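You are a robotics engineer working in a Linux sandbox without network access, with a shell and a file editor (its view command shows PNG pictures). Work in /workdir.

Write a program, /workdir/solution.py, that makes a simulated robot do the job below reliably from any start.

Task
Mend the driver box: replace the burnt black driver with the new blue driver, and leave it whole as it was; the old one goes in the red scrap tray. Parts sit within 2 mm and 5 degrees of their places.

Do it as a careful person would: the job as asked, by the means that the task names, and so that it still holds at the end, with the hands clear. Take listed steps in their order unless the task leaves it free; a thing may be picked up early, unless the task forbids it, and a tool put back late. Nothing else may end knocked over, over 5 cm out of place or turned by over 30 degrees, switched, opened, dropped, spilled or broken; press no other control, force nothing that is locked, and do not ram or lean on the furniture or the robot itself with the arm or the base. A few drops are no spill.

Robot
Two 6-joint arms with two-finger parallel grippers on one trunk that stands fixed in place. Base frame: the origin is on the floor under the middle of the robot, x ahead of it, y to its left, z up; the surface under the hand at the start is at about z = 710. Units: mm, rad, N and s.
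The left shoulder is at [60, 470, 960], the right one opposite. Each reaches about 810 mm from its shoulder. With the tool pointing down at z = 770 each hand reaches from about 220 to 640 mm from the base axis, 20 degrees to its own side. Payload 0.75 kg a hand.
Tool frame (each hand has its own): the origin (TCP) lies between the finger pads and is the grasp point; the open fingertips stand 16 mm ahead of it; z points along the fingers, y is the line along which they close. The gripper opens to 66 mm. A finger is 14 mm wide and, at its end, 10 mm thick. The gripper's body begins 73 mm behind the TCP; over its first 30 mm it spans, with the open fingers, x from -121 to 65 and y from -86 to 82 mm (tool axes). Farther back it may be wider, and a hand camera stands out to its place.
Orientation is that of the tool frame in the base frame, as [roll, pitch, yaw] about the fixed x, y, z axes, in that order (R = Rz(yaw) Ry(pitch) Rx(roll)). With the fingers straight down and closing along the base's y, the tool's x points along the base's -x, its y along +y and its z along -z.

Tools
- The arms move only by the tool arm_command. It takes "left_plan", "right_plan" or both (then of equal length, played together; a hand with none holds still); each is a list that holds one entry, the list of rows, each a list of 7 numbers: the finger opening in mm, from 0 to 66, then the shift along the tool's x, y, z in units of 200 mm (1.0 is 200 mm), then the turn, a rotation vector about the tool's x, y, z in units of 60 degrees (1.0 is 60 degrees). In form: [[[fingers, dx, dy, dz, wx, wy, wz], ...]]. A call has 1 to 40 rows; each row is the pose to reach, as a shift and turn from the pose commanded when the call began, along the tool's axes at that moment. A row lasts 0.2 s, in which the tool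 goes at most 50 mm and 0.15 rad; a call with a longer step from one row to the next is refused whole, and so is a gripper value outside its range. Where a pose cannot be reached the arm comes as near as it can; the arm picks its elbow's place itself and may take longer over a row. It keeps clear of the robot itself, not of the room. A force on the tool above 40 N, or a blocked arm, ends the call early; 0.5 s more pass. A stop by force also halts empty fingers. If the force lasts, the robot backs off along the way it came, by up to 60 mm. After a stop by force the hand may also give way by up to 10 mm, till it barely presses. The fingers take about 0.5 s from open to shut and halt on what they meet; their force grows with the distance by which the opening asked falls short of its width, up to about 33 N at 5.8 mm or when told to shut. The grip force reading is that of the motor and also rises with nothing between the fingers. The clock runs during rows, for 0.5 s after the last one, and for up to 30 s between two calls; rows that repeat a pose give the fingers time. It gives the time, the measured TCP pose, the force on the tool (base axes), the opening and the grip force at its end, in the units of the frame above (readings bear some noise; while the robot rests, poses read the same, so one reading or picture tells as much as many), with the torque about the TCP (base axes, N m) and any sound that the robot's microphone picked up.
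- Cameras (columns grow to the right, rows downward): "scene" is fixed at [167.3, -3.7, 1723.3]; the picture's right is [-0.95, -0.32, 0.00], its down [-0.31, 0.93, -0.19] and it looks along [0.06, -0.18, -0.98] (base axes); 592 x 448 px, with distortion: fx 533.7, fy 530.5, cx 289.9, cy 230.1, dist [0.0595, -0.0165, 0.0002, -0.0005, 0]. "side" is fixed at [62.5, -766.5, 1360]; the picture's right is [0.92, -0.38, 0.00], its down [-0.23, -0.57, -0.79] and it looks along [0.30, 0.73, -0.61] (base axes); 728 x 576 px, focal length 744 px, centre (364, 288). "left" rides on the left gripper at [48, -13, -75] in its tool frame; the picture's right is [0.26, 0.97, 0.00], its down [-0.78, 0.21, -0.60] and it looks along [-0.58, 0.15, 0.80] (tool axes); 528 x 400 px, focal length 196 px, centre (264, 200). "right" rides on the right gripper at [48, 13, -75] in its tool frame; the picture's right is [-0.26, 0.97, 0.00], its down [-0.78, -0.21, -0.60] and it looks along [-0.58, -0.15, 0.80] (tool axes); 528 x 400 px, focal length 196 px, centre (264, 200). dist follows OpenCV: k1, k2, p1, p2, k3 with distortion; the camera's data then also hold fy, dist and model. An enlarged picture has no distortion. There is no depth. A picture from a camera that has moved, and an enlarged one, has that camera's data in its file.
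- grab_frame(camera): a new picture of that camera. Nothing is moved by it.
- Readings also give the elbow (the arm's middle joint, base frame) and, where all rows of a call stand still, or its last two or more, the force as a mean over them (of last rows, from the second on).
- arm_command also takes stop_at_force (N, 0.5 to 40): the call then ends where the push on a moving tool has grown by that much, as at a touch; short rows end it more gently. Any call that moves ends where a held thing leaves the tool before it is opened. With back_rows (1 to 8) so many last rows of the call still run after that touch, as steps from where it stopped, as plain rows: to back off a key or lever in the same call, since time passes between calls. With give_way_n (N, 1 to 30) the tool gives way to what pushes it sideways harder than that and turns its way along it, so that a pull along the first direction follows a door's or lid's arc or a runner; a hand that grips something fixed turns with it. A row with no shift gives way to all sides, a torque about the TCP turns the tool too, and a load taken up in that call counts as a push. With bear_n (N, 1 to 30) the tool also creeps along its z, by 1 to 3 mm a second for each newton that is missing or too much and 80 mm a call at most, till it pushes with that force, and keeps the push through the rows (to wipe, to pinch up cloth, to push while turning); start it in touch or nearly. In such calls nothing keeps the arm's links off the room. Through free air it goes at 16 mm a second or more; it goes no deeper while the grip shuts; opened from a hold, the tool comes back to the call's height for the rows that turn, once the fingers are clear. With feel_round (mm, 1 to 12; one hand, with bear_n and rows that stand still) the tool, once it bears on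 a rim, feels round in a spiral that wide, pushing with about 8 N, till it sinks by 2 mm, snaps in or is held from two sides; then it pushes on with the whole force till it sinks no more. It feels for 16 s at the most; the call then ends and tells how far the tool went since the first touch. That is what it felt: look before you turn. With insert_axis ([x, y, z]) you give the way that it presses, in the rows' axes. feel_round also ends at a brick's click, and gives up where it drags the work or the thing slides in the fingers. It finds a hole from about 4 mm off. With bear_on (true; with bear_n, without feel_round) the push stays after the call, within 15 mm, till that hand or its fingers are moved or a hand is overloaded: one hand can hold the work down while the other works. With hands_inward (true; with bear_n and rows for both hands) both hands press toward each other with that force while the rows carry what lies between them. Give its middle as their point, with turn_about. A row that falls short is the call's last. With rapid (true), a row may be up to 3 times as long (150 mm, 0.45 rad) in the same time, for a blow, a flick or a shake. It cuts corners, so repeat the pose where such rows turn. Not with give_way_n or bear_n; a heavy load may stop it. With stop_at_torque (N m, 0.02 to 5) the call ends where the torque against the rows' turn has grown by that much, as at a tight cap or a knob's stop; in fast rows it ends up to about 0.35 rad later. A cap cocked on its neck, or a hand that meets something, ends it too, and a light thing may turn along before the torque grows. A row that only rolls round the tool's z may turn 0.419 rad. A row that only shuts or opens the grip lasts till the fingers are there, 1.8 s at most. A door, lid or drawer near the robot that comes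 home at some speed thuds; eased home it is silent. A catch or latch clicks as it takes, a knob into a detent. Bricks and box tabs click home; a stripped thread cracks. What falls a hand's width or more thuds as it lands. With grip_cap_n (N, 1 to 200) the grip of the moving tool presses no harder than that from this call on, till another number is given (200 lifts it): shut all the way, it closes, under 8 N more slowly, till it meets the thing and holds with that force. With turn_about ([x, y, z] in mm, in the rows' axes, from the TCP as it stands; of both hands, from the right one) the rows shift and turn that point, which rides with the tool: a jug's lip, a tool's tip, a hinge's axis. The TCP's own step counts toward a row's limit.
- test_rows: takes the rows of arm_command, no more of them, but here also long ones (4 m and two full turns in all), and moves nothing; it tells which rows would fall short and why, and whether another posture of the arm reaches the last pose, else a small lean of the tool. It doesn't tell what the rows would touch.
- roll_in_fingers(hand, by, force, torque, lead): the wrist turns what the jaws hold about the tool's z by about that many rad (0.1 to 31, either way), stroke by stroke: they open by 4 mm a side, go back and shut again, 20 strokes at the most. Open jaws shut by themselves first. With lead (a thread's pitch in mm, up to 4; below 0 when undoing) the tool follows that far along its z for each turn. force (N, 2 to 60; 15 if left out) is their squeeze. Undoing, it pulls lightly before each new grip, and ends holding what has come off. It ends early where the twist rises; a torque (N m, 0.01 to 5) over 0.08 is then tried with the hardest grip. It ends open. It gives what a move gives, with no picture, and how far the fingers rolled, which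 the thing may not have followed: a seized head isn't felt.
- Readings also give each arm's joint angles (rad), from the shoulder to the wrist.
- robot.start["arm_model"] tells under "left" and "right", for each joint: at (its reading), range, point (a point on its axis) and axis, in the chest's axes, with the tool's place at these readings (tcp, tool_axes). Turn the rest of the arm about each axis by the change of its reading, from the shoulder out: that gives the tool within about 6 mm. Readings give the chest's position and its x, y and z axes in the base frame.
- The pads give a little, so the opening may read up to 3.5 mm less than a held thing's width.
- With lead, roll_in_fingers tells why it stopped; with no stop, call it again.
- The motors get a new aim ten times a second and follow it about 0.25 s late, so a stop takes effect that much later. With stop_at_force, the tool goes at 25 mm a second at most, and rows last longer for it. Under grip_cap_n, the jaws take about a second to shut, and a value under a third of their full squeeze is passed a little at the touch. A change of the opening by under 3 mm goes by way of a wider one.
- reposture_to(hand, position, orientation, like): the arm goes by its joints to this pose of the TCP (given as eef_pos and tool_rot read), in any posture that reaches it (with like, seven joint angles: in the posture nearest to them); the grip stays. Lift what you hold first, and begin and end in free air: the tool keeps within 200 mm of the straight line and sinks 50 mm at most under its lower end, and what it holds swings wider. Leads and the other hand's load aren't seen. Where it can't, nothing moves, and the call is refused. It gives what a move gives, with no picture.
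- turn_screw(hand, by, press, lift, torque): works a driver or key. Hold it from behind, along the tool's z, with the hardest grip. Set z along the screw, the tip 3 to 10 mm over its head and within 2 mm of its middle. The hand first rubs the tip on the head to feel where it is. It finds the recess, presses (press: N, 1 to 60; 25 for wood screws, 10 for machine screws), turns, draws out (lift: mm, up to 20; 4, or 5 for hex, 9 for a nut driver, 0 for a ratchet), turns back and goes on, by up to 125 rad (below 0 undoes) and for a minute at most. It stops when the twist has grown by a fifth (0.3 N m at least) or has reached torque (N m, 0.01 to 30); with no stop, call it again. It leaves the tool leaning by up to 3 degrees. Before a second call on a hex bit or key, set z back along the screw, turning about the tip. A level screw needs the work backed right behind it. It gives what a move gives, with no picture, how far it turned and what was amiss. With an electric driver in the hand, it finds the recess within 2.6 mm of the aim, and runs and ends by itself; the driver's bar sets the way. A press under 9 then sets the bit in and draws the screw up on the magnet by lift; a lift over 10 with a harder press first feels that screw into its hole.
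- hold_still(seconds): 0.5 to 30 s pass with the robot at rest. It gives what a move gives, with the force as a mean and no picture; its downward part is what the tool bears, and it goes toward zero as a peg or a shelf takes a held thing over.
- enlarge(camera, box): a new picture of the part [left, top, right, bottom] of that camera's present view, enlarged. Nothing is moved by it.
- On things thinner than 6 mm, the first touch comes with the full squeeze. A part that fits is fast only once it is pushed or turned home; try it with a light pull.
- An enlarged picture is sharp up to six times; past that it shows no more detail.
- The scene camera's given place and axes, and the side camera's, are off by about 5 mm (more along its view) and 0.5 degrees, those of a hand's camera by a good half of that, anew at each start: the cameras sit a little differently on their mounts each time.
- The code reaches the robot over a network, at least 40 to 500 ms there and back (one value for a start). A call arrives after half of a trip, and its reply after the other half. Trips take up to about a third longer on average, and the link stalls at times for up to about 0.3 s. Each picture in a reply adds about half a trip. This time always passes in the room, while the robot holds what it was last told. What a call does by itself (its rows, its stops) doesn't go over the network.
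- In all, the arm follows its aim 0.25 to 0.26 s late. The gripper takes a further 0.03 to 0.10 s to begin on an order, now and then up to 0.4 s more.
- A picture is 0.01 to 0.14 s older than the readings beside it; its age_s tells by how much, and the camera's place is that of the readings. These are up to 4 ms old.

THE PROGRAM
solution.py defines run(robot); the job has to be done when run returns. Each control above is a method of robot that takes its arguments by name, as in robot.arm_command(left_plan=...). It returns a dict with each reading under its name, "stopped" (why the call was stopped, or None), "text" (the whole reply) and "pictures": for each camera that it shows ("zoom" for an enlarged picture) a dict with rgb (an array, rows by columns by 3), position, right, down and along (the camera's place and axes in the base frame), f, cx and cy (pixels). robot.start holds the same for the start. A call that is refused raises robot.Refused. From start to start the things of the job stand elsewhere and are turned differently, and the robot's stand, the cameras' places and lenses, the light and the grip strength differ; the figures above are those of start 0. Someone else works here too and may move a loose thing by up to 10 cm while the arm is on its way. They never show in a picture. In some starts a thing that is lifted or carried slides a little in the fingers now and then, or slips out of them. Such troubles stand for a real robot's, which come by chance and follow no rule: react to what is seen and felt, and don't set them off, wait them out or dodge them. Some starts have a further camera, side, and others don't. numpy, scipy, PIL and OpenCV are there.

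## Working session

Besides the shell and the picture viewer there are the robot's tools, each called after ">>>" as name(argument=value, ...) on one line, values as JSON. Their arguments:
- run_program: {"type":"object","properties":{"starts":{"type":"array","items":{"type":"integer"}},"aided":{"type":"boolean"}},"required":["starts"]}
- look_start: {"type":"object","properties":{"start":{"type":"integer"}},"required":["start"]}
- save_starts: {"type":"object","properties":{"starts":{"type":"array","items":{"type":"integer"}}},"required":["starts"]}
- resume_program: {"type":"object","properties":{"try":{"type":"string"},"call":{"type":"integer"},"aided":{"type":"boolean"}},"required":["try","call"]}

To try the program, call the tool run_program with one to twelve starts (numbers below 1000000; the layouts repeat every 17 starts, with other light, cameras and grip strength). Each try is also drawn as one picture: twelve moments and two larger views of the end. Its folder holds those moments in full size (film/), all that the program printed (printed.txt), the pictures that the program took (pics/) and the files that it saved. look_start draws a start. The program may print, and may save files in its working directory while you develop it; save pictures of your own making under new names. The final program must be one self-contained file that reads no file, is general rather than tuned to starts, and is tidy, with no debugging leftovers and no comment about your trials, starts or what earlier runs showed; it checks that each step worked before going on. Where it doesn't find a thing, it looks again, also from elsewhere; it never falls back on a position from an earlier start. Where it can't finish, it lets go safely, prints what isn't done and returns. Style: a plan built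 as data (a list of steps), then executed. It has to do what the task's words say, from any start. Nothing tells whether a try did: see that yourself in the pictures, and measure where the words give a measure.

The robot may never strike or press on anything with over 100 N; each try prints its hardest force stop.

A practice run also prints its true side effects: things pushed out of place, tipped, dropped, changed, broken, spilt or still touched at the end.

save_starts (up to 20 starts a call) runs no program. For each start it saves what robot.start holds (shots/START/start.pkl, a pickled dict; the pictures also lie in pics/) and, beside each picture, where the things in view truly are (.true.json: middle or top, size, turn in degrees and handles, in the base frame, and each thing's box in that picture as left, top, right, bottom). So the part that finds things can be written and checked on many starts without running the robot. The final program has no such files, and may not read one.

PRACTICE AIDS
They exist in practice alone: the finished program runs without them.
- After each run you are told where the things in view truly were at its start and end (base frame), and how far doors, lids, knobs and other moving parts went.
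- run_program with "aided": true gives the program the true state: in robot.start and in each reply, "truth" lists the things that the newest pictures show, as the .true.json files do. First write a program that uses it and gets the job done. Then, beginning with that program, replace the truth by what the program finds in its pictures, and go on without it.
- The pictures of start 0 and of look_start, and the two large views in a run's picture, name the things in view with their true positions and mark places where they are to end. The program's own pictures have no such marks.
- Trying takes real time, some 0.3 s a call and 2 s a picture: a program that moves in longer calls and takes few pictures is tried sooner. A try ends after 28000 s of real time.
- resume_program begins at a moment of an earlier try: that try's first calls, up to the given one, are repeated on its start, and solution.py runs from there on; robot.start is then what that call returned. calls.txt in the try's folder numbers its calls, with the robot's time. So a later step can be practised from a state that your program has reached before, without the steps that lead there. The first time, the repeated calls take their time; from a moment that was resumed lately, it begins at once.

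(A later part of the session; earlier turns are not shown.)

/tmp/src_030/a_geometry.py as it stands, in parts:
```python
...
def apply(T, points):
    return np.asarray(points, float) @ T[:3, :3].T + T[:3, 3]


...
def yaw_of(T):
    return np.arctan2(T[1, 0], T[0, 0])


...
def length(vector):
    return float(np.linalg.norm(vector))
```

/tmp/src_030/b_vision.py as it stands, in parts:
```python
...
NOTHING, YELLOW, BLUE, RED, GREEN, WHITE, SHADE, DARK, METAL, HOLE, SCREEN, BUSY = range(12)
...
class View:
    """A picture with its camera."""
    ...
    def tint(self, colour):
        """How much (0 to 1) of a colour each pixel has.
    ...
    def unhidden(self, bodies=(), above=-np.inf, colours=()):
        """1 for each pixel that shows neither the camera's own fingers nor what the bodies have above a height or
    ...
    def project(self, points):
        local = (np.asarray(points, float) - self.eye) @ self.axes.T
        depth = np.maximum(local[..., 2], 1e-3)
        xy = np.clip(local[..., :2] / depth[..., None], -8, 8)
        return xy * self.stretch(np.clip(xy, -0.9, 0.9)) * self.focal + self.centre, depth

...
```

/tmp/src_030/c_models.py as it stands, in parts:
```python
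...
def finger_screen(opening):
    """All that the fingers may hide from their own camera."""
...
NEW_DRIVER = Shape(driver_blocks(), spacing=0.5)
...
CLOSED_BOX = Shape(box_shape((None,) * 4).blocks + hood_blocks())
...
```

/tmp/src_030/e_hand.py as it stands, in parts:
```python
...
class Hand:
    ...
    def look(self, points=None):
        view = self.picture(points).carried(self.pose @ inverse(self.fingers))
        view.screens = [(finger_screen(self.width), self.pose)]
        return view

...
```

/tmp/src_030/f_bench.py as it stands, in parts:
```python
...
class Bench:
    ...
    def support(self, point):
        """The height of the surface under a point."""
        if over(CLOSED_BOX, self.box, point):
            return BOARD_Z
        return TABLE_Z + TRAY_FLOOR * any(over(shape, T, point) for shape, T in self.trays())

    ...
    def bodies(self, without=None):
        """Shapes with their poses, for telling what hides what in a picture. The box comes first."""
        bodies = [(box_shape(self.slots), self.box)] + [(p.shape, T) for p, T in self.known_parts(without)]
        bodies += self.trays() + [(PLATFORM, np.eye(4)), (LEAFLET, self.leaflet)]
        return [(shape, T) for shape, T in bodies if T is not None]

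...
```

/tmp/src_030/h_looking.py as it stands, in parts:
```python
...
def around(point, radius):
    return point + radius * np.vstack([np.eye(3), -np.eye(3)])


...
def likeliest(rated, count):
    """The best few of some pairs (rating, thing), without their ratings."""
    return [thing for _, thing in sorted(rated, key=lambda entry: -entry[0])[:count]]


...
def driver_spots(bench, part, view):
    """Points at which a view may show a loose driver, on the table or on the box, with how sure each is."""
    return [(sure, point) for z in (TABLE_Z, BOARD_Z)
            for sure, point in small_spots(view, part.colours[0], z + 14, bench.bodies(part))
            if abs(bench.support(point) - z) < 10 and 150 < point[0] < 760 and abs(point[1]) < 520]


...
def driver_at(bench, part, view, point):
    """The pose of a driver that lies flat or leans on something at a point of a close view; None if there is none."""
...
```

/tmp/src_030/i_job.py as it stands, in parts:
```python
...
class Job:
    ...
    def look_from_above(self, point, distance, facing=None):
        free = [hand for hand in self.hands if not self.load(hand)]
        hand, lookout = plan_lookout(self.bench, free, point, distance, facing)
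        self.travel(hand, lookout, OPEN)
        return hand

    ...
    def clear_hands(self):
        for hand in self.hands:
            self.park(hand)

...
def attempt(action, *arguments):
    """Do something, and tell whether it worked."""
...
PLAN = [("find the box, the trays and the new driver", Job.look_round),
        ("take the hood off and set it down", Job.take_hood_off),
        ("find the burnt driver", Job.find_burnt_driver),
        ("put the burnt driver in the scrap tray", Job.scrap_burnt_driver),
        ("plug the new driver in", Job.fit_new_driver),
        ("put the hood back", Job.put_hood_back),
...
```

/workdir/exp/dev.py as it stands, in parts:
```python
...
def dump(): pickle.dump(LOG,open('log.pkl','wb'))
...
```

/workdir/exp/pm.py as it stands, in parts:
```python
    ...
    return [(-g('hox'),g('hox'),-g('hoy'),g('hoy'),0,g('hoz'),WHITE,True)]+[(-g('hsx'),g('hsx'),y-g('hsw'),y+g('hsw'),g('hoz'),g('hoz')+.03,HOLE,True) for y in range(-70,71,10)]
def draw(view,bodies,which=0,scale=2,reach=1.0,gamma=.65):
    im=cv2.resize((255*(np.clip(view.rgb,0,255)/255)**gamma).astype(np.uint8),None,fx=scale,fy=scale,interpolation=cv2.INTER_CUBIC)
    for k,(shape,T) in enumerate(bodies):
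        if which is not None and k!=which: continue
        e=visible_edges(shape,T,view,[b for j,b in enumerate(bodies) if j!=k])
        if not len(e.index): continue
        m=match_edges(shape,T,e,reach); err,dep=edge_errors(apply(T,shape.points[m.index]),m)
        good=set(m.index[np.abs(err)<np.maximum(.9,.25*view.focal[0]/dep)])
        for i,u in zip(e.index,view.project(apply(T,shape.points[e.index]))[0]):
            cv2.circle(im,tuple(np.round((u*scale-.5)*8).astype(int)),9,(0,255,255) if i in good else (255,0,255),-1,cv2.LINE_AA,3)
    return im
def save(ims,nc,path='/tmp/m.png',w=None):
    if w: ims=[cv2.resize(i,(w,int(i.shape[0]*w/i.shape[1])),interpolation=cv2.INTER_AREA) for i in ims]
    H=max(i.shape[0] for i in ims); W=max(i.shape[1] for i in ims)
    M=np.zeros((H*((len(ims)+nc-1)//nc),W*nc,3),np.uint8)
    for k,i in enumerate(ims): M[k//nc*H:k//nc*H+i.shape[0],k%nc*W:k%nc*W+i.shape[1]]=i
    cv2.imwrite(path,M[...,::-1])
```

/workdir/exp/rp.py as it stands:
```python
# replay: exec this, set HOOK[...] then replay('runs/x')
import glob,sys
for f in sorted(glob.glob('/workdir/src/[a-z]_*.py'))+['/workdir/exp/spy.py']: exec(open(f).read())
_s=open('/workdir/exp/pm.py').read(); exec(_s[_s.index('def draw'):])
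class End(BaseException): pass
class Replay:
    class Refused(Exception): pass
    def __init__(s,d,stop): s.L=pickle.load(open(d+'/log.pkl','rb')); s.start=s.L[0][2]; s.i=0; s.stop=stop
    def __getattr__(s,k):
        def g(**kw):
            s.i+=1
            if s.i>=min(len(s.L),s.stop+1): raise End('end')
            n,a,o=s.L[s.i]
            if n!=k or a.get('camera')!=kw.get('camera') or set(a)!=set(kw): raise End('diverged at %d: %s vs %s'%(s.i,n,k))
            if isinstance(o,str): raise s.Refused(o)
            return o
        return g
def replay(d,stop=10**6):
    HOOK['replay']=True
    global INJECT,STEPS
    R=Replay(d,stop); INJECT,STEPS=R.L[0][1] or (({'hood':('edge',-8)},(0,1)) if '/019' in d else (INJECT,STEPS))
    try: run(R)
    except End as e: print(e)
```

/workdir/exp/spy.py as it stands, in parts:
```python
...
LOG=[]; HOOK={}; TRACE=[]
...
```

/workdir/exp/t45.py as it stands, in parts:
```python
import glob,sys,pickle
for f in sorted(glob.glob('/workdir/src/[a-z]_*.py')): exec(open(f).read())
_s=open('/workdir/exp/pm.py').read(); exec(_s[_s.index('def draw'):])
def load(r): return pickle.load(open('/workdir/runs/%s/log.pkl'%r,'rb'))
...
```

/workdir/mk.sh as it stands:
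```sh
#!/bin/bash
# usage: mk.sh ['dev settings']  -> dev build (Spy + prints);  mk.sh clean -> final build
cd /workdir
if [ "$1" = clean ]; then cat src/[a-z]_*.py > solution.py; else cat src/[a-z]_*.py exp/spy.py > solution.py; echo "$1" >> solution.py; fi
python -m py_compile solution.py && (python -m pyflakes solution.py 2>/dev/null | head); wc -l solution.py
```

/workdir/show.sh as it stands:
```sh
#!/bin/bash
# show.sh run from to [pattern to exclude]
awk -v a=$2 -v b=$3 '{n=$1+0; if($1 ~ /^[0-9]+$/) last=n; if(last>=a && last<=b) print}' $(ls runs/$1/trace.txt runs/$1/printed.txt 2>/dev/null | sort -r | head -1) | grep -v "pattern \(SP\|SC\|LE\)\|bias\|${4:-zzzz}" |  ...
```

View /tmp/m.png

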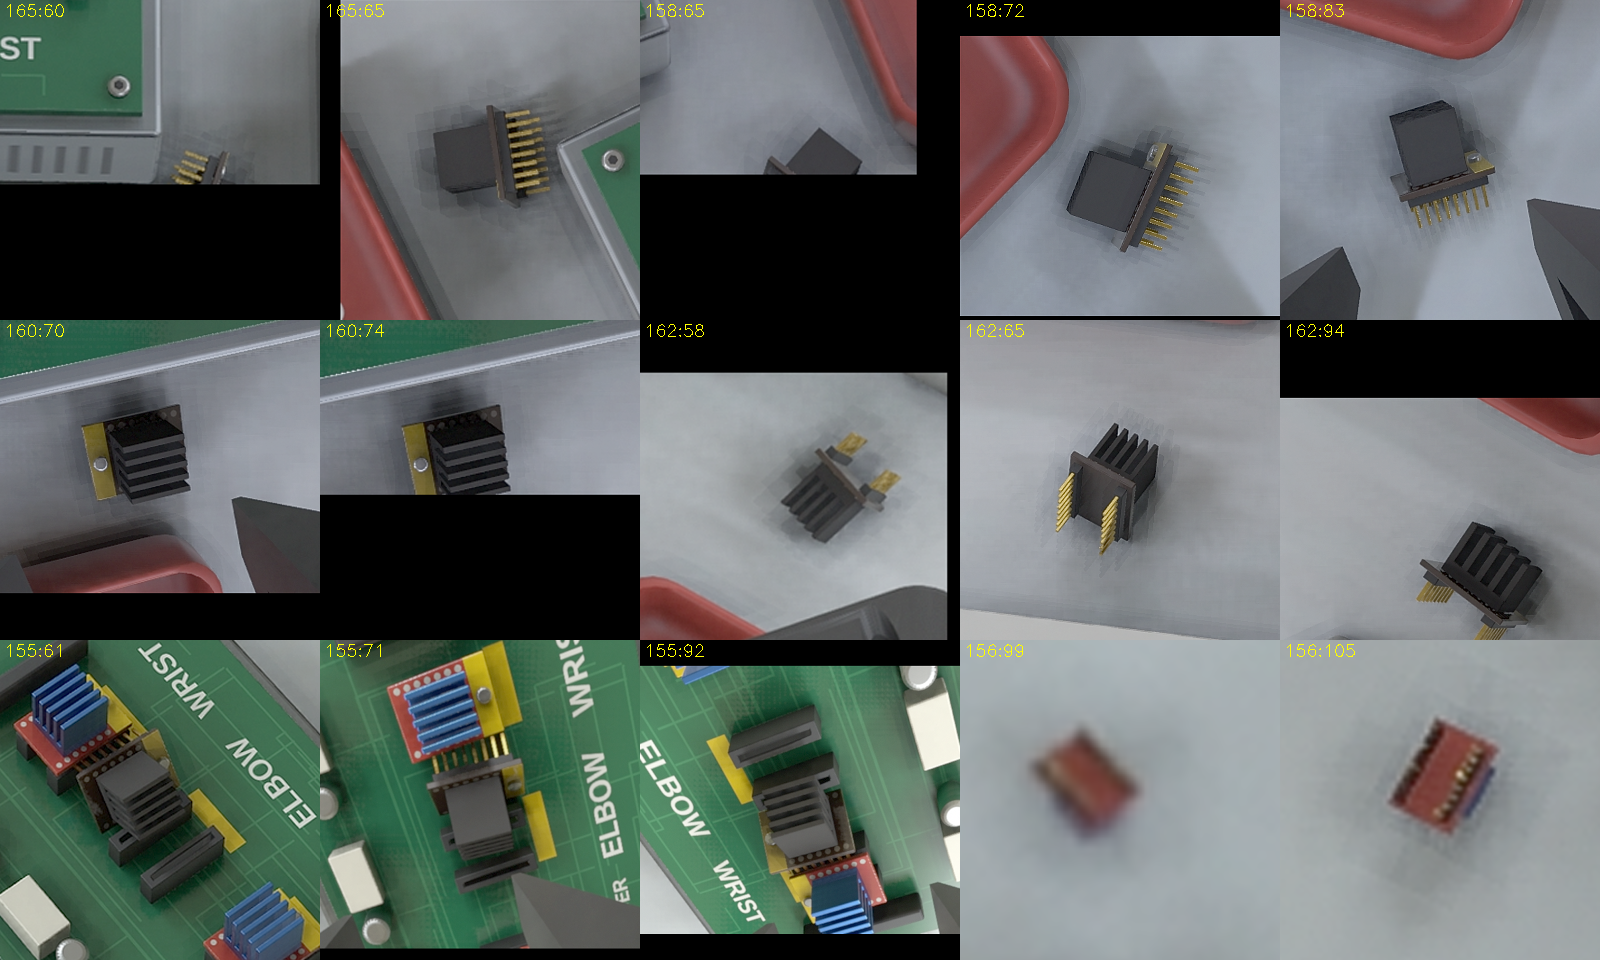

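```bash
cd /workdir; cat exp/rp2.py; grep -l "INJECT\|slipped" runs/*/printed.txt runs/*/trace.txt 2>/dev/null | xargs grep -l "driver slipped" | sed 's/runs.//; s/\/.*//' | sort -u | tr '\n' ' '; ls runs | sed 's/_.*//' | uniq -c | tr '\n' ' '; du -sh runs; df -h /workdir | tail -1; free -g | head -2
```

```text
# replay a run with its own solution.py: python-exec with RUN set
import sys,builtins
exec(open(RUN+'/solution.py').read())
_s=open('/workdir/exp/rp.py').read(); exec(_s[_s.index('_s=open'):])
024_start118 031_start153 031_start155 031_start156 031_start158 031_start160 031_start162 031_start164 031_start165       1 003       4 004       1 005       1 006       1 007       1 008       1 009       1 010      12 011       1 012       3 013       1 014       4 015       4 016       2 017       2 018       2 019       6 020       6 021       6 022       4 023       4 024       1 025       6 026       1 027       8 028       9 029      12 030       8 031 5.6G	runs
/dev/vda        252G  7.6G   74G  10% /
               total        used        free      shared  buff/cache   available
Mem:               3           0           2           0           0           3
```

```bash
cd /workdir; cat > exp/collect.py <<'E'
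DS=[]
def vdict(v): return dict(rgb=v.rgb.astype(np.uint8),eye=v.eye,axes=v.axes,focal=v.focal,centre=v.centre,radial=v.radial,screens=[T for _,T in v.screens],earlier=None if v.earlier is None else v.earlier.astype(np.uint8))
def drop_burnt(job):
    INJECT['burnt driver']=(.08,.75); attempt(job.scrap_burnt_driver); attempt(job.free_hands); attempt(job.load,job.hands[0]); attempt(job.load,job.hands[1])
def drop_new(job):
    INJECT['new driver']=(.3,1.0); attempt(job.fit_new_driver); attempt(job.free_hands); attempt(job.load,job.hands[0]); attempt(job.load,job.hands[1])
def collect(job):
    b=job.bench; R=job.hands[0].robot; rng=np.random.default_rng(int(abs(b.box[0,3])*1000)); TR={}
    def note():
        for t in R.truth or []:
            if 'centre' not in t: continue
            if t['name']=='stepper driver box': TR['box']=t
            if t['name']=='burnt black driver': TR['burnt']=t
        if 'box' in TR:
            for t in R.truth or []:
                if t['name']=='blue driver' and 'centre' in t:
                    d=np.subtract(t['centre'],TR['box']['centre'])
                    if not(abs(d[0])<2.5 and abs(d[2]-32)<1.5 and min(abs(d[1]-y) for y in (-57,19,57))<2.5): TR['spare']=t
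    def rec(kind,cam,v,part=None):
        note(); DS.append(dict(kind=kind,cam=getattr(cam,'side',None) or cam.name,part=part,view=vdict(v),fingers=getattr(cam,'pose',None)))
    job.clear_hands()
    for cam in job.cameras:
        rec('wide',cam,cam.look()); rec('box',cam,cam.look(apply(b.box,CLOSED_BOX.corners)))
    for cam in job.cameras:
        for k in 'burnt','spare':
            if k in TR: rec('zoom',cam,cam.look(around(np.array(TR[k]['centre']),42)),k)
    for k in 'burnt','spare':
        if k in TR and TR[k]['centre'][2]>700:
            P=np.array(TR[k]['centre'])
            for dist in 260,175:
                try: hand=job.look_from_above(P+(*rng.uniform(-25,25,2),0),dist,rng.uniform(-2,2))
                except Trouble as t: print('no view',t); continue
                rec('wide',hand,hand.look(),k); rec('zoom',hand,hand.look(around(P+(*rng.uniform(-6,6,2),0),42)),k)
    state=dict(box=b.box,scrap_tray=b.scrap_tray,spares_tray=b.spares_tray,leaflet=b.leaflet,slots=b.slots,table=b.table,hood=b.hood.pose,
               last={'burnt':b.burnt.last_pose,'spare':b.spare.last_pose},home=b.burnt.home)
    pickle.dump(dict(records=DS,state=state,truth=TR),open('ds.pkl','wb')); LOG.clear()
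    builtins.print({k:(t['centre'],t['yaw'],t['tilt']) for k,t in TR.items() if k!='box'})
_print=print
def print(*a,**k):
    if str(a[0]).startswith('trouble'): TRACE.append(str(a[0]))
    else: _print(*a,**k)
PLAN[3:]=[('drop burnt',drop_burnt),('drop new',drop_new),('collect',collect)]
E
./mk.sh "$(cat exp/collect.py)"
```

```text
2125 solution.py
```

>>> run_program(starts=[170,171,172,173,174,175,177,178,180,182,184,186], aided=true)

```text
start 170: the program ran to its end; ended at 181 s after 87 calls; force stops 0; side effects: db burnt was dropped, not set down; picture: runs/032_start170/film.png
truly, at the start (base frame, mm): blue driver middle [305.0, -3.0, 768.0], turned -90.0 degrees; blue driver middle [305.0, -41.0, 768.0], turned -90.0 degrees; blue driver middle [299.0, 138.0, 726.0], turned -18.0 degrees; blue driver middle [305.0, -117.0, 768.0], turned -90.0 degrees; white slotted hood middle [305.0, -60.0, 770.0], turned -90.0 degrees; burnt black driver middle [305.0, -79.0, 768.0], turned -90.0 degrees; red scrap tray top [255.0, -260.0, 714.0], turned -90.0 degrees; leaflet middle [590.0, -185.0, 843.0], turned -75.0 degrees; stepper driver box middle [305.0, -60.0, 736.0], turned -90.0 degrees; green spares tray middle [267.0, 122.0, 714.0], turned -114.0 degrees; red scrap tray middle [255.0, -260.0, 722.0], turned -90.0 degrees
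truly, at the end (base frame, mm): blue driver middle [305.0, -3.0, 768.0], turned -90.0 degrees; blue driver middle [305.0, -41.0, 768.0], turned -90.0 degrees; blue driver middle [448.0, 13.0, 718.0], turned -178.0 degrees; blue driver middle [305.0, -117.0, 768.0], turned -90.0 degrees; white slotted hood middle [411.0, -197.0, 727.0], turned -90.0 degrees; burnt black driver middle [265.0, -187.0, 721.0], turned -47.0 degrees; red scrap tray top [255.0, -260.0, 714.0], turned -90.0 degrees; green spares tray middle [267.0, 122.0, 714.0], turned -114.0 degrees; stepper driver box middle [305.0, -60.0, 736.0], turned -90.0 degrees; leaflet middle [590.0, -185.0, 843.0], turned -75.0 degrees; red scrap tray middle [255.0, -260.0, 722.0], turned -90.0 degrees
{'burnt': ([265.0, -187.0, 721.0], -47.0, 105), 'spare': ([448.0, 13.0, 718.0], -178.0, 100)}
calls 87 pics 0 robot time 180.3 real 307 cpu 28

start 171: the program ran to its end; ended at 180 s after 90 calls; force stops 0; side effects: none; picture: runs/032_start171/film.png
truly, at the start (base frame, mm): blue driver middle [455.0, -3.0, 768.0], turned -90.0 degrees; blue driver middle [455.0, -41.0, 768.0], turned -90.0 degrees; blue driver middle [554.0, -67.0, 722.0], turned 93.0 degrees; blue driver middle [455.0, -117.0, 768.0], turned -90.0 degrees; white slotted hood middle [455.0, -60.0, 770.0], turned -90.0 degrees; burnt black driver middle [455.0, -79.0, 768.0], turned -90.0 degrees; red scrap tray top [405.0, -260.0, 714.0], turned -90.0 degrees; red scrap tray middle [405.0, -260.0, 722.0], turned -90.0 degrees; green spares tray middle [405.0, 130.0, 714.0], turned -90.0 degrees; stepper driver box middle [455.0, -60.0, 736.0], turned -90.0 degrees
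truly, at the end (base frame, mm): blue driver middle [455.0, -3.0, 768.0], turned -90.0 degrees; blue driver middle [455.0, -41.0, 768.0], turned -90.0 degrees; blue driver middle [525.0, -38.0, 722.0], turned 15.0 degrees; blue driver middle [455.0, -117.0, 768.0], turned -90.0 degrees; white slotted hood middle [522.0, -266.0, 727.0], turned -90.0 degrees; burnt black driver middle [455.0, -99.0, 764.0], turned -90.0 degrees; red scrap tray top [405.0, -260.0, 714.0], turned -90.0 degrees; stepper driver box middle [455.0, -60.0, 736.0], turned -90.0 degrees; green spares tray middle [405.0, 130.0, 714.0], turned -90.0 degrees; leaflet middle [745.0, -3.0, 843.0], turned -74.0 degrees; red scrap tray middle [405.0, -260.0, 722.0], turned -90.0 degrees
{'burnt': ([455.0, -99.0, 764.0], -90.0, 0), 'spare': ([525.0, -38.0, 722.0], 15.0, 180)}
calls 90 pics 0 robot time 180.0 real 332 cpu 41

start 172: the program ran to its end; ended at 489 s after 164 calls; force stops 0; side effects: db burnt was dropped, not set down; picture: runs/032_start172/film.png
truly, at the start (base frame, mm): blue driver middle [355.0, 47.0, 768.0], turned -90.0 degrees; blue driver middle [355.0, 9.0, 768.0], turned -90.0 degrees; blue driver middle [481.0, -77.0, 722.0], turned 46.0 degrees; blue driver middle [355.0, -67.0, 768.0], turned -90.0 degrees; white slotted hood middle [355.0, -10.0, 770.0], turned -90.0 degrees; burnt black driver middle [355.0, -29.0, 768.0], turned -90.0 degrees; red scrap tray top [305.0, -210.0, 714.0], turned -90.0 degrees; stepper driver box middle [355.0, -10.0, 736.0], turned -90.0 degrees; green spares tray middle [305.0, 180.0, 714.0], turned -90.0 degrees; red scrap tray middle [305.0, -210.0, 722.0], turned -90.0 degrees; leaflet middle [660.0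, -89.0, 843.0], turned -92.0 degrees
truly, at the end (base frame, mm): blue driver middle [355.0, 47.0, 768.0], turned -90.0 degrees; blue driver middle [355.0, 9.0, 768.0], turned -90.0 degrees; blue driver middle [475.0, -106.0, 722.0], turned 83.0 degrees; blue driver middle [355.0, -67.0, 768.0], turned -90.0 degrees; white slotted hood middle [426.0, -320.0, 727.0], turned 92.0 degrees; burnt black driver middle [342.0, -125.0, 722.0], turned -90.0 degrees; red scrap tray top [305.0, -210.0, 714.0], turned -90.0 degrees; stepper driver box middle [355.0, -10.0, 736.0], turned -90.0 degrees; leaflet middle [660.0, -89.0, 843.0], turned -92.0 degrees; red scrap tray middle [305.0, -210.0, 722.0], turned -90.0 degrees; green spares tray middle [305.0, 180.0, 714.0], turned -90.0 degrees
{'burnt': ([342.0, -125.0, 722.0], -90.0, 0), 'spare': ([475.0, -106.0, 722.0], 83.0, 0)}
calls 164 pics 0 robot time 487.4 real 800 cpu 157

start 173: the program ran to its end; ended at 209 s after 98 calls; force stops 0; side effects: db burnt was dropped, not set down; picture: runs/032_start173/film.png
truly, at the start (base frame, mm): blue driver middle [305.0, 97.0, 768.0], turned -90.0 degrees; blue driver middle [305.0, 59.0, 768.0], turned -90.0 degrees; blue driver middle [430.0, 165.0, 722.0], turned 66.0 degrees; blue driver middle [305.0, -17.0, 768.0], turned -90.0 degrees; white slotted hood middle [305.0, 40.0, 770.0], turned -90.0 degrees; burnt black driver middle [305.0, 21.0, 768.0], turned -90.0 degrees; red scrap tray top [255.0, -160.0, 714.0], turned -90.0 degrees; stepper driver box middle [305.0, 40.0, 736.0], turned -90.0 degrees; green spares tray middle [255.0, 230.0, 714.0], turned -90.0 degrees; red scrap tray middle [255.0, -160.0, 722.0], turned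 -90.0 degrees; leaflet middle [597.0, 36.0, 843.0], turned -83.0 degrees
truly, at the end (base frame, mm): blue driver middle [306.0, 98.0, 768.0], turned -90.0 degrees; blue driver middle [306.0, 60.0, 768.0], turned -90.0 degrees; blue driver middle [417.0, 247.0, 722.0], turned -22.0 degrees; blue driver middle [306.0, -16.0, 768.0], turned -90.0 degrees; white slotted hood middle [412.0, -171.0, 727.0], turned -91.0 degrees; burnt black driver middle [246.0, -70.0, 722.0], turned -20.0 degrees; red scrap tray top [255.0, -160.0, 714.0], turned -90.0 degrees; green spares tray middle [255.0, 230.0, 714.0], turned -90.0 degrees; stepper driver box middle [306.0, 41.0, 736.0], turned -90.0 degrees; leaflet middle [597.0, 36.0, 843.0], turned -83.0 degrees; red scrap tray middle [255.0, -160.0, 722.0], turned -90.0 degrees
{'burnt': ([246.0, -70.0, 722.0], -20.0, 0), 'spare': ([417.0, 247.0, 722.0], -22.0, 180)}
calls 98 pics 0 robot time 208.5 real 330 cpu 25

start 174: the program ran to its end; ended at 214 s after 94 calls; force stops 0; side effects: none; picture: runs/032_start174/film.png
truly, at the start (base frame, mm): blue driver middle [305.0, 47.0, 768.0], turned -90.0 degrees; blue driver middle [305.0, 9.0, 768.0], turned -90.0 degrees; blue driver middle [348.0, 173.0, 726.0], turned -99.0 degrees; blue driver middle [305.0, -67.0, 768.0], turned -90.0 degrees; white slotted hood middle [305.0, -10.0, 770.0], turned -90.0 degrees; burnt black driver middle [305.0, -29.0, 768.0], turned -90.0 degrees; red scrap tray top [255.0, -210.0, 714.0], turned -90.0 degrees; stepper driver box middle [305.0, -10.0, 736.0], turned -90.0 degrees; red scrap tray middle [255.0, -210.0, 722.0], turned -90.0 degrees; green spares tray middle [348.0, 173.0, 714.0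], turned -99.0 degrees; leaflet middle [631.0, -90.0, 843.0], turned -108.0 degrees
truly, at the end (base frame, mm): blue driver middle [305.0, 47.0, 768.0], turned -90.0 degrees; blue driver middle [305.0, 9.0, 768.0], turned -90.0 degrees; blue driver middle [563.0, 44.0, 724.0], turned -7.0 degrees; blue driver middle [305.0, -67.0, 768.0], turned -90.0 degrees; white slotted hood middle [414.0, -186.0, 727.0], turned -91.0 degrees; burnt black driver middle [304.0, -38.0, 765.0], turned -90.0 degrees; red scrap tray top [255.0, -210.0, 714.0], turned -90.0 degrees; leaflet middle [631.0, -90.0, 843.0], turned -108.0 degrees; green spares tray middle [348.0, 173.0, 714.0], turned -99.0 degrees; stepper driver box middle [305.0, -10.0, 736.0], turned -90.0 degrees; red scrap tray middle [255.0, -210.0, 722.0], turned -90.0 degrees
{'burnt': ([304.0, -38.0, 765.0], -90.0, 0), 'spare': ([563.0, 44.0, 724.0], -7.0, 116)}
calls 94 pics 0 robot time 212.8 real 355 cpu 41

start 175: the program ran to its end; ended at 214 s after 93 calls; force stops 0; side effects: none; picture: runs/032_start175/film.png
truly, at the start (base frame, mm): blue driver middle [405.0, -3.0, 768.0], turned -90.0 degrees; blue driver middle [405.0, -41.0, 768.0], turned -90.0 degrees; blue driver middle [448.0, 95.0, 722.0], turned 3.0 degrees; blue driver middle [405.0, -117.0, 768.0], turned -90.0 degrees; white slotted hood middle [405.0, -60.0, 770.0], turned -90.0 degrees; burnt black driver middle [405.0, -79.0, 768.0], turned -90.0 degrees; red scrap tray top [355.0, -260.0, 714.0], turned -90.0 degrees; stepper driver box middle [405.0, -60.0, 736.0], turned -90.0 degrees; green spares tray middle [355.0, 130.0, 714.0], turned -90.0 degrees; red scrap tray middle [355.0, -260.0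, 722.0], turned -90.0 degrees; leaflet middle [710.0, -148.0, 843.0], turned -86.0 degrees
truly, at the end (base frame, mm): blue driver middle [405.0, -3.0, 768.0], turned -90.0 degrees; blue driver middle [405.0, -41.0, 768.0], turned -90.0 degrees; blue driver middle [427.0, 78.0, 722.0], turned -133.0 degrees; blue driver middle [405.0, -117.0, 768.0], turned -90.0 degrees; white slotted hood middle [511.0, -200.0, 727.0], turned -90.0 degrees; burnt black driver middle [408.0, -139.0, 765.0], turned -90.0 degrees; red scrap tray top [355.0, -260.0, 714.0], turned -90.0 degrees; green spares tray middle [355.0, 130.0, 714.0], turned -90.0 degrees; stepper driver box middle [405.0, -60.0, 736.0], turned -90.0 degrees; red scrap tray middle [355.0, -260.0, 722.0], turned -90.0 degrees; leaflet middle [710.0, -148.0, 843.0], turned -86.0 degrees
{'burnt': ([408.0, -139.0, 765.0], -90.0, 0), 'spare': ([427.0, 78.0, 722.0], -133.0, 180)}
calls 93 pics 0 robot time 212.8 real 343 cpu 31

start 177: the program ran to its end; ended at 190 s after 90 calls; force stops 0; side effects: db burnt was dropped, not set down; picture: runs/032_start177/film.png
truly, at the start (base frame, mm): blue driver middle [405.0, -3.0, 768.0], turned -90.0 degrees; blue driver middle [405.0, -41.0, 768.0], turned -90.0 degrees; blue driver middle [491.0, -83.0, 722.0], turned 146.0 degrees; blue driver middle [405.0, -117.0, 768.0], turned -90.0 degrees; white slotted hood middle [405.0, -60.0, 770.0], turned -90.0 degrees; burnt black driver middle [405.0, -79.0, 768.0], turned -90.0 degrees; red scrap tray top [355.0, -260.0, 714.0], turned -90.0 degrees; red scrap tray middle [355.0, -260.0, 722.0], turned -90.0 degrees; stepper driver box middle [405.0, -60.0, 736.0], turned -90.0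 degrees; green spares tray middle [355.0, 130.0, 714.0], turned -90.0 degrees; leaflet middle [631.0, -68.0, 843.0], turned -89.0 degrees
truly, at the end (base frame, mm): blue driver middle [405.0, -3.0, 768.0], turned -90.0 degrees; blue driver middle [405.0, -41.0, 768.0], turned -90.0 degrees; blue driver middle [420.0, -58.0, 760.0], turned 5.0 degrees; blue driver middle [405.0, -117.0, 768.0], turned -90.0 degrees; white slotted hood middle [475.0, -337.0, 727.0], turned -90.0 degrees; burnt black driver middle [388.0, -178.0, 722.0], turned -90.0 degrees; red scrap tray top [355.0, -260.0, 714.0], turned -90.0 degrees; stepper driver box middle [405.0, -60.0, 736.0], turned -90.0 degrees; leaflet middle [631.0, -68.0, 843.0], turned -89.0 degrees; green spares tray middle [355.0, 130.0, 714.0], turned -90.0 degrees; red scrap tray middle [355.0, -260.0, 722.0], turned -90.0 degrees
{'burnt': ([388.0, -178.0, 722.0], -90.0, 0), 'spare': ([420.0, -58.0, 760.0], 5.0, 100)}
calls 90 pics 0 robot time 188.9 real 325 cpu 35

start 178: the program ran to its end; ended at 186 s after 89 calls; force stops 0; side effects: db burnt was dropped, not set down; picture: runs/032_start178/film.png
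truly, at the start (base frame, mm): blue driver middle [455.0, -3.0, 768.0], turned -90.0 degrees; blue driver middle [455.0, -41.0, 768.0], turned -90.0 degrees; blue driver middle [563.0, -56.0, 722.0], turned -75.0 degrees; blue driver middle [455.0, -117.0, 768.0], turned -90.0 degrees; white slotted hood middle [455.0, -60.0, 770.0], turned -90.0 degrees; burnt black driver middle [455.0, -79.0, 768.0], turned -90.0 degrees; red scrap tray top [405.0, -260.0, 714.0], turned -90.0 degrees; red scrap tray middle [405.0, -260.0, 722.0], turned -90.0 degrees; green spares tray middle [405.0, 130.0, 714.0], turned -90.0 degrees; stepper driver box middle [455.0, -60.0, 736.0], turned -90.0 degrees
truly, at the end (base frame, mm): blue driver middle [455.0, -3.0, 768.0], turned -90.0 degrees; blue driver middle [455.0, -41.0, 768.0], turned -90.0 degrees; blue driver middle [636.0, -141.0, 718.0], turned 125.0 degrees; blue driver middle [455.0, -117.0, 768.0], turned -90.0 degrees; white slotted hood middle [526.0, -268.0, 727.0], turned -91.0 degrees; burnt black driver middle [361.0, -156.0, 718.0], turned -101.0 degrees; red scrap tray top [405.0, -260.0, 714.0], turned -90.0 degrees; leaflet middle [767.0, -89.0, 843.0], turned -94.0 degrees; stepper driver box middle [455.0, -60.0, 736.0], turned -90.0 degrees; red scrap tray middle [405.0, -260.0, 722.0], turned -90.0 degrees; green spares tray middle [405.0, 130.0, 714.0], turned -90.0 degrees
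{'burnt': ([361.0, -156.0, 718.0], -101.0, 100), 'spare': ([636.0, -141.0, 718.0], 125.0, 100)}
calls 89 pics 0 robot time 184.5 real 314 cpu 28

start 180: the program ran to its end; ended at 213 s after 92 calls; force stops 0; side effects: none; picture: runs/032_start180/film.png
truly, at the start (base frame, mm): blue driver middle [405.0, 147.0, 768.0], turned -90.0 degrees; blue driver middle [405.0, 109.0, 768.0], turned -90.0 degrees; blue driver middle [504.0, 247.0, 722.0], turned 32.0 degrees; blue driver middle [405.0, 33.0, 768.0], turned -90.0 degrees; white slotted hood middle [405.0, 90.0, 770.0], turned -90.0 degrees; burnt black driver middle [405.0, 71.0, 768.0], turned -90.0 degrees; red scrap tray top [355.0, -110.0, 714.0], turned -90.0 degrees; red scrap tray middle [355.0, -110.0, 722.0], turned -90.0 degrees; green spares tray middle [355.0, 280.0, 714.0], turned -90.0 degrees; stepper driver box middle [405.0, 90.0, 736.0], turned -90.0 degrees; leaflet middle [735.0, -41.0, 843.0], turned -94.0 degrees
truly, at the end (base frame, mm): blue driver middle [405.0, 147.0, 768.0], turned -90.0 degrees; blue driver middle [405.0, 109.0, 768.0], turned -90.0 degrees; blue driver middle [629.0, 41.0, 721.0], turned -99.0 degrees; blue driver middle [405.0, 33.0, 768.0], turned -90.0 degrees; white slotted hood middle [303.0, 127.0, 727.0], turned -90.0 degrees; burnt black driver middle [404.0, 55.0, 765.0], turned -84.0 degrees; red scrap tray top [355.0, -110.0, 714.0], turned -90.0 degrees; leaflet middle [735.0, -41.0, 843.0], turned -94.0 degrees; stepper driver box middle [405.0, 90.0, 736.0], turned -90.0 degrees; red scrap tray middle [355.0, -110.0, 722.0], turned -90.0 degrees; green spares tray middle [355.0, 280.0, 714.0], turned -90.0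 degrees
{'burnt': ([404.0, 55.0, 765.0], -84.0, 54), 'spare': ([629.0, 41.0, 721.0], -99.0, 105)}
calls 92 pics 0 robot time 212.2 real 336 cpu 30

start 182: the program ran to its end; ended at 229 s after 96 calls; force stops 0; side effects: db burnt was dropped, not set down; picture: runs/032_start182/film.png
truly, at the start (base frame, mm): blue driver middle [355.0, 97.0, 768.0], turned -90.0 degrees; blue driver middle [355.0, 59.0, 768.0], turned -90.0 degrees; blue driver middle [455.0, 139.0, 722.0], turned -45.0 degrees; blue driver middle [355.0, -17.0, 768.0], turned -90.0 degrees; white slotted hood middle [355.0, 40.0, 770.0], turned -90.0 degrees; burnt black driver middle [355.0, 21.0, 768.0], turned -90.0 degrees; red scrap tray top [305.0, -160.0, 714.0], turned -90.0 degrees; red scrap tray middle [305.0, -160.0, 722.0], turned -90.0 degrees; stepper driver box middle [355.0, 40.0, 736.0], turned -90.0 degrees; leaflet middle [629.0, -51.0, 843.0], turned -98.0 degrees; green spares tray middle [305.0, 230.0, 714.0], turned -90.0 degrees
truly, at the end (base frame, mm): blue driver middle [355.0, 97.0, 768.0], turned -90.0 degrees; blue driver middle [355.0, 59.0, 768.0], turned -90.0 degrees; blue driver middle [499.0, -158.0, 718.0], turned -90.0 degrees; blue driver middle [356.0, -17.0, 768.0], turned -90.0 degrees; white slotted hood middle [395.0, 319.0, 727.0], turned -90.0 degrees; burnt black driver middle [282.0, -65.0, 718.0], turned 138.0 degrees; red scrap tray top [305.0, -161.0, 714.0], turned -91.0 degrees; leaflet middle [629.0, -51.0, 843.0], turned -98.0 degrees; red scrap tray middle [305.0, -161.0, 722.0], turned -91.0 degrees; stepper driver box middle [355.0, 40.0, 736.0], turned -90.0 degrees; green spares tray middle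 [305.0, 230.0, 714.0], turned -90.0 degrees
{'burnt': ([282.0, -65.0, 718.0], 138.0, 100), 'spare': ([499.0, -158.0, 718.0], -90.0, 100)}
calls 96 pics 0 robot time 227.9 real 351 cpu 29

start 184: the program ran to its end; ended at 198 s after 91 calls; force stops 0; side effects: db burnt was dropped, not set down; picture: runs/032_start184/film.png
truly, at the start (base frame, mm): blue driver middle [405.0, -3.0, 768.0], turned -90.0 degrees; blue driver middle [405.0, -41.0, 768.0], turned -90.0 degrees; blue driver middle [463.0, 144.0, 722.0], turned -170.0 degrees; blue driver middle [405.0, -117.0, 768.0], turned -90.0 degrees; white slotted hood middle [405.0, -60.0, 770.0], turned -90.0 degrees; burnt black driver middle [405.0, -79.0, 768.0], turned -90.0 degrees; red scrap tray top [355.0, -260.0, 714.0], turned -90.0 degrees; green spares tray middle [355.0, 130.0, 714.0], turned -90.0 degrees; stepper driver box middle [405.0, -60.0, 736.0], turned -90.0 degrees; red scrap tray middle [355.0, -260.0, 722.0], turned -90.0 degrees; leaflet middle [658.0, -169.0, 843.0], turned -91.0 degrees
truly, at the end (base frame, mm): blue driver middle [405.0, -3.0, 768.0], turned -90.0 degrees; blue driver middle [405.0, -41.0, 768.0], turned -90.0 degrees; blue driver middle [445.0, 125.0, 722.0], turned -166.0 degrees; blue driver middle [405.0, -117.0, 768.0], turned -90.0 degrees; white slotted hood middle [513.0, -200.0, 727.0], turned -90.0 degrees; burnt black driver middle [376.0, -222.0, 726.0], turned 8.0 degrees; red scrap tray top [355.0, -260.0, 714.0], turned -90.0 degrees; green spares tray middle [355.0, 130.0, 714.0], turned -90.0 degrees; stepper driver box middle [405.0, -60.0, 736.0], turned -90.0 degrees; red scrap tray middle [355.0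, -260.0, 722.0], turned -90.0 degrees; leaflet middle [658.0, -169.0, 843.0], turned -91.0 degrees
{'burnt': ([376.0, -222.0, 726.0], 8.0, 180), 'spare': ([445.0, 125.0, 722.0], -166.0, 0)}
calls 91 pics 0 robot time 196.9 real 323 cpu 35

start 186: the program ran to its end; ended at 158 s after 85 calls; force stops 0; side effects: db burnt is still touched; db burnt was dropped, not set down; picture: runs/032_start186/film.png
truly, at the start (base frame, mm): blue driver middle [305.0, -3.0, 768.0], turned -90.0 degrees; blue driver middle [305.0, -41.0, 768.0], turned -90.0 degrees; blue driver middle [338.0, 117.0, 722.0], turned -21.0 degrees; blue driver middle [305.0, -117.0, 768.0], turned -90.0 degrees; white slotted hood middle [305.0, -60.0, 770.0], turned -90.0 degrees; burnt black driver middle [305.0, -79.0, 768.0], turned -90.0 degrees; red scrap tray top [255.0, -260.0, 714.0], turned -90.0 degrees; stepper driver box middle [305.0, -60.0, 736.0], turned -90.0 degrees; green spares tray middle [255.0, 130.0, 714.0], turned -90.0 degrees; leaflet middle [595.0, 6.0, 843.0], turned -87.0 degrees; red scrap tray middle [255.0, -260.0, 722.0], turned -90.0 degrees
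truly, at the end (base frame, mm): blue driver middle [305.0, -3.0, 768.0], turned -90.0 degrees; blue driver middle [305.0, -41.0, 768.0], turned -90.0 degrees; blue driver middle [302.0, 53.0, 718.0], turned 166.0 degrees; blue driver middle [305.0, -117.0, 768.0], turned -90.0 degrees; white slotted hood middle [412.0, -199.0, 727.0], turned -90.0 degrees; red scrap tray top [255.0, -260.0, 714.0], turned -90.0 degrees; green spares tray middle [255.0, 130.0, 714.0], turned -90.0 degrees; stepper driver box middle [305.0, -60.0, 736.0], turned -90.0 degrees; leaflet middle [595.0, 6.0, 843.0], turned -87.0 degrees; red scrap tray middle [255.0, -260.0, 722.0], turned -90.0 degrees
{'burnt': ([12.0, -129.0, 146.0], -166.0, 95), 'spare': ([302.0, 53.0, 718.0], 166.0, 100)}
calls 85 pics 0 robot time 157.3 real 291 cpu 29
```

```bash
cd /workdir; cat > exp/ds.py <<'E'
# dataset of dropped drivers (runs/032_*): for run,bench,recs,truth in cases(): ...
import glob,sys,pickle,time
for f in sorted(glob.glob(globals().get('SRC','/workdir/src')+'/[a-z]_*.py')): exec(open(f).read())
_s=open('/workdir/exp/pm.py').read(); exec(_s[_s.index('def draw'):])
np.set_printoptions(precision=1,suppress=True,linewidth=200)
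def mkview(d):
    v=View.__new__(View); v.rgb=d['rgb'].astype(np.float32); v.size=np.array(v.rgb.shape[1::-1],float)
    for k in 'eye','axes','focal','centre','radial': setattr(v,k,d[k])
    v.blurred={}; v.screens=[(finger_screen(66.0),T) for T in d['screens']]; v.earlier=None if d['earlier'] is None else d['earlier'].astype(np.float32); return v
_B=Bench()
def cases(only=None):
    for f in sorted(glob.glob('/workdir/runs/03[23]_*/ds.pkl')):
        run=f.split('/')[3][-3:]
        if only and run not in only: continue
        D=pickle.load(open(f,'rb')); s=D['state']; b=copy(_B); b.hood,b.burnt,b.spare=b.parts=tuple(copy(p) for p in _B.parts)
        for k in 'box','scrap_tray','spares_tray','leaflet','slots','table': setattr(b,k,s[k])
        b.hood.plugged=False; b.hood.pose=s['hood']; b.burnt.home=b.spare.home=s['home']
        b.burnt.last_pose,b.spare.last_pose=s['last']['burnt'],s['last']['spare']
        off=np.r_[b.box[:2,3]-D['truth']['box']['centre'][:2],0]
        truth={k:(np.array(t['centre'])+off,t['yaw']+90,t['tilt']) for k,t in D['truth'].items() if k!='box' and t['centre'][2]>700}
        for r in D['records']: r['view']=mkview(r['view'])
        yield run,b,D['records'],truth
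def describe(T,shape=NEW_DRIVER):
    return apply(T,shape.middle),np.degrees(yaw_of(T)),np.degrees(np.arccos(np.clip(T[2,2],-1,1)))
def judge(T,t):
    if T is None: return 'NONE'
    p,y,ti=describe(T); d=p-t[0]
    return '%s(%.0f %.0f %.0f y%+.0f t%+.0f)'%('ok' if abs(ti-t[2])<9 and length(d)<22 else 'BAD',*d,(y-t[1]+180)%360-180,ti-t[2])
E
cat > exp/t47.py <<'E'
exec(open('/workdir/exp/ds.py').read())
for run,b,recs,truth in cases(sys.argv[1].split(',')):
    for k,t in truth.items():
        part=getattr(b,k); line=[]
        for r in recs:
            v=r['view']
            if r['kind']=='wide' and r['part'] in (None,k):
                sp=likeliest(driver_spots(b,part,v),99); d=[length((p-t[0])[:2]) for p in sp]
                line.append('%s#%s/%d'%(r['cam'][:2],next((i for i,x in enumerate(d) if x<25),'-'),len(d)))
            if r['kind']=='zoom' and r['part']==k:
                sp=[p for p in likeliest(driver_spots(b,part,v),99) if length((p-t[0])[:2])<25]
                line.append(r['cam'][:2]+':'+(judge(driver_at(b,part,v,sp[0]),t) if sp else 'nospot'))
        print(run,k,t[0].round(),t[2],' '.join(line),flush=True)
E
(python exp/t47.py 170,171,172,173,174,175 > /tmp/o1 &  python exp/t47.py 177,178,180,182,184,186 > /tmp/o2; wait); cat /tmp/o1 /tmp/o2; ./show.sh 031_start155 99 100 | cut -c1-150 | head -12
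```

```text
170 burnt [ 263. -194.  721.] 105 sc#-/15 si#-/22 sc:nospot si:nospot ri#-/11 ri:nospot ri#0/10 ri:NONE
170 spare [446.   6. 718.] 100 sc#0/3 si#0/4 sc:ok(-1 1 1 y+180 t-0) si:ok(0 8 0 y+179 t-0) le#0/1 le:ok(-0 -7 1 y-180 t-0) le#0/2 le:ok(6 -12 2 y+180 t-1)
171 burnt [ 446. -104.  764.] 0 sc#3/24 si#2/18 sc:ok(1 1 0 y+1 t+1) si:BAD(16 5 6 y+0 t+21) ri#3/24 ri:ok(-2 -2 -0 y+0 t+0) ri#4/15 ri:ok(-1 1 -1 y+1 t+1)
171 spare [516. -43. 722.] 180 sc#-/0 si#-/3 sc:nospot si:nospot ri#-/4 ri:nospot le#-/2 le:nospot
172 burnt [ 338. -117.  722.] 0 sc#-/14 si#-/22 sc:nospot si:NONE ri#1/16 ri:nospot ri#1/10 ri:BAD(-1 4 -4 y-1 t+28)
172 spare [471. -98. 722.] 0 sc#0/4 si#0/4 ri#0/1 ri:ok(-5 2 -3 y+0 t+1) ri#0/1 ri:ok(-3 -1 -2 y-0 t+1)
173 burnt [253. -66. 722.] 0 sc#-/15 si#-/11 sc:nospot si:nospot le#-/11 le:nospot ri#0/15 ri:NONE
173 spare [424. 251. 722.] 180 sc#-/2 si#-/3 sc:nospot si:nospot le#-/0 le:nospot le#-/0 le:nospot
174 burnt [295. -44. 765.] 0 sc#5/16 si#4/18 sc:ok(1 0 -1 y+1 t+0) si:NONE ri#2/14 ri:ok(3 -1 -1 y+0 t+0) ri#2/12 ri:ok(-2 2 -1 y+0 t+0)
174 spare [554.  38. 724.] 116 sc#0/3 si#3/4 sc:ok(-1 1 3 y+148 t+3) si:ok(4 11 0 y+147 t+1) le#0/1 le:ok(-6 5 7 y+151 t+8) le#0/1 le:ok(-9 -6 -4 y+146 t+1)
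175 burnt [ 407. -141.  765.] 0 sc#4/17 si#6/18 sc:NONE si:NONE ri#3/12 ri:ok(-2 4 -2 y-0 t+1) ri#3/14 ri:NONE
175 spare [426.  76. 722.] 180 sc#-/1 si#-/4 sc:nospot si:nospot le#-/4 le:nospot le#-/0 le:nospot
177 burnt [ 391. -178.  722.] 0 sc#-/10 si#-/6 sc:nospot si:nospot ri#-/16 ri:NONE ri#0/13 ri:NONE
177 spare [423. -58. 760.] 100 sc#0/4 si#0/2 sc:ok(-0 -0 1 y+180 t-0) si:NONE ri#0/4 ri:ok(-2 -4 2 y-180 t-1) ri#0/2 ri:ok(1 -4 2 y+180 t-0)
178 burnt [ 357. -157.  718.] 100 sc#0/17 si#3/28 sc:BAD(6 6 11 y+40 t+43) si:ok(4 -6 0 y+179 t-0) ri#0/20 ri:ok(-2 -1 -1 y-180 t+0) ri#2/9 ri:ok(-8 -5 -2 y-180 t-0)
178 spare [ 632. -142.  718.] 100 sc#0/4 si#0/4 sc:ok(-0 1 0 y-180 t-1) si:ok(3 -7 0 y-180 t-1) ri#0/4 ri:ok(-14 -8 -2 y+180 t+1) ri#0/2 ri:ok(-13 -4 -8 y-180 t+0)
180 burnt [410.  53. 765.] 54 sc#2/13 si#5/21 sc:ok(0 -1 5 y+0 t-1) si:ok(0 1 3 y+1 t+0) le#7/15 le:NONE le#1/6 le:ok(3 -2 -6 y+2 t+6)
180 spare [635.  39. 721.] 105 sc#3/4 si#0/4 sc:ok(6 0 -0 y+180 t+0) si:ok(-0 1 -0 y-180 t-0) ri#0/1 ri:ok(-11 3 -6 y-176 t+1) le#-/0 le:nospot
182 burnt [285. -59. 718.] 100 sc#-/16 si#-/14 sc:ok(6 1 1 y+180 t-0) si:nospot ri#1/12 ri:NONE ri#-/11 ri:NONE
182 spare [ 502. -152.  718.] 100 sc#0/2 si#0/4 sc:ok(1 2 -0 y+179 t-0) si:ok(-4 -11 1 y+180 t-1) ri#0/1 ri:ok(7 -3 3 y-180 t-1) ri#0/1 ri:ok(5 2 0 y+179 t-1)
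184 burnt [ 371. -224.  726.] 180 sc#1/12 si#2/21 sc:NONE si:NONE ri#3/8 ri:NONE ri#1/13 ri:ok(-2 -2 0 y-7 t-0)
184 spare [440. 123. 722.] 0 sc#0/3 si#0/4 sc:ok(-0 0 -1 y+0 t+0) si:ok(2 -0 -1 y-0 t+0) le#0/1 le:ok(-7 1 -1 y-1 t+1) le#0/1 le:ok(-7 1 0 y-1 t+0)
186 spare [301.  45. 718.] 100 sc#0/3 si#0/6 sc:ok(1 -1 0 y+180 t-0) si:ok(-6 6 0 y+180 t-0) le#0/5 le:ok(4 2 2 y-180 t-0) le#0/7 le:ok(4 1 1 y-179 t+0)
   99 279.9 pattern BOX_PATTERN [('0.54..]
   99 279.9 box fit 0.56 115 [1.0 2.2 2.2 | -0.4 0.1 0.0]
   99 279.9 box fit 0.00 0 [0.0 0.0 0.0 | 0.0 0.0 0.0]
   99 279.9 box fit 0.14 32 [-8.3 4.1 0.0 | 0.0 -0.0 5.1]
   99 279.9 box fit 0.56 115 [4.8 4.7 2.1 | -0.4 0.1 0.1]
  100 279.9 pattern BOX_PATTERN [('0.36..]
  100 279.9 box fit 0.00 0 [0.0 0.0 0.0 | 0.0 0.0 0.0]
  100 279.9 box fit 0.00 0 [0.0 0.0 0.0 | 0.0 0.0 0.0]
  100 279.9 box fit 0.42 10 [-4.0 -1.0 -0.1 | 0.1 -0.0 -2.4]
  100 279.9 box fit 0.17 22 [2.3 3.8 -0.1 | -0.0 -0.0 4.5]
```

```bash
cd /workdir; cat > exp/t48.py <<'E'
exec(open('/workdir/exp/ds.py').read())
def crop(v,img,P,R=45,n=200):
    u,d=v.project(np.array(P,float)); s=R*v.focal[0]/d; h=n/2
    return cv2.warpAffine(img,np.array([[h/s,0,h-u[0]*h/s],[0,h/s,h-u[1]*h/s]]),(n,n),flags=cv2.INTER_LINEAR)
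ims=[]
for run,b,recs,truth in cases(sys.argv[1].split(',')):
    k=sys.argv[2]; t=truth[k]; part=getattr(b,k)
    R=[r for r in recs if r['kind']=='wide' and r['cam']=='scene']+[r for r in recs if r['kind']=='zoom' and r['part']==k]
    for r in (R[0],R[1],R[2],R[-1]):
        v=r['view']; free=v.unhidden(b.bodies(part),b.support(t[0])+16,part.colours)
        ims.append(crop(v,(255*(v.rgb/255)**.65).astype(np.uint8),t[0])); cv2.putText(ims[-1],run+r['cam'],(4,14),0,.5,(255,255,0),1)
        a,c=v.tint(part.colours[0]),v.tint(YELLOW)
        ims.append(crop(v,(np.dstack([a,np.maximum(a,c),np.maximum(a*(1-c),.4*(1-free))])*255).astype(np.uint8),t[0]))
save(ims,8)
E
python exp/t48.py 170,172,173,177,182,175 burnt
```

```text
(no output)
```

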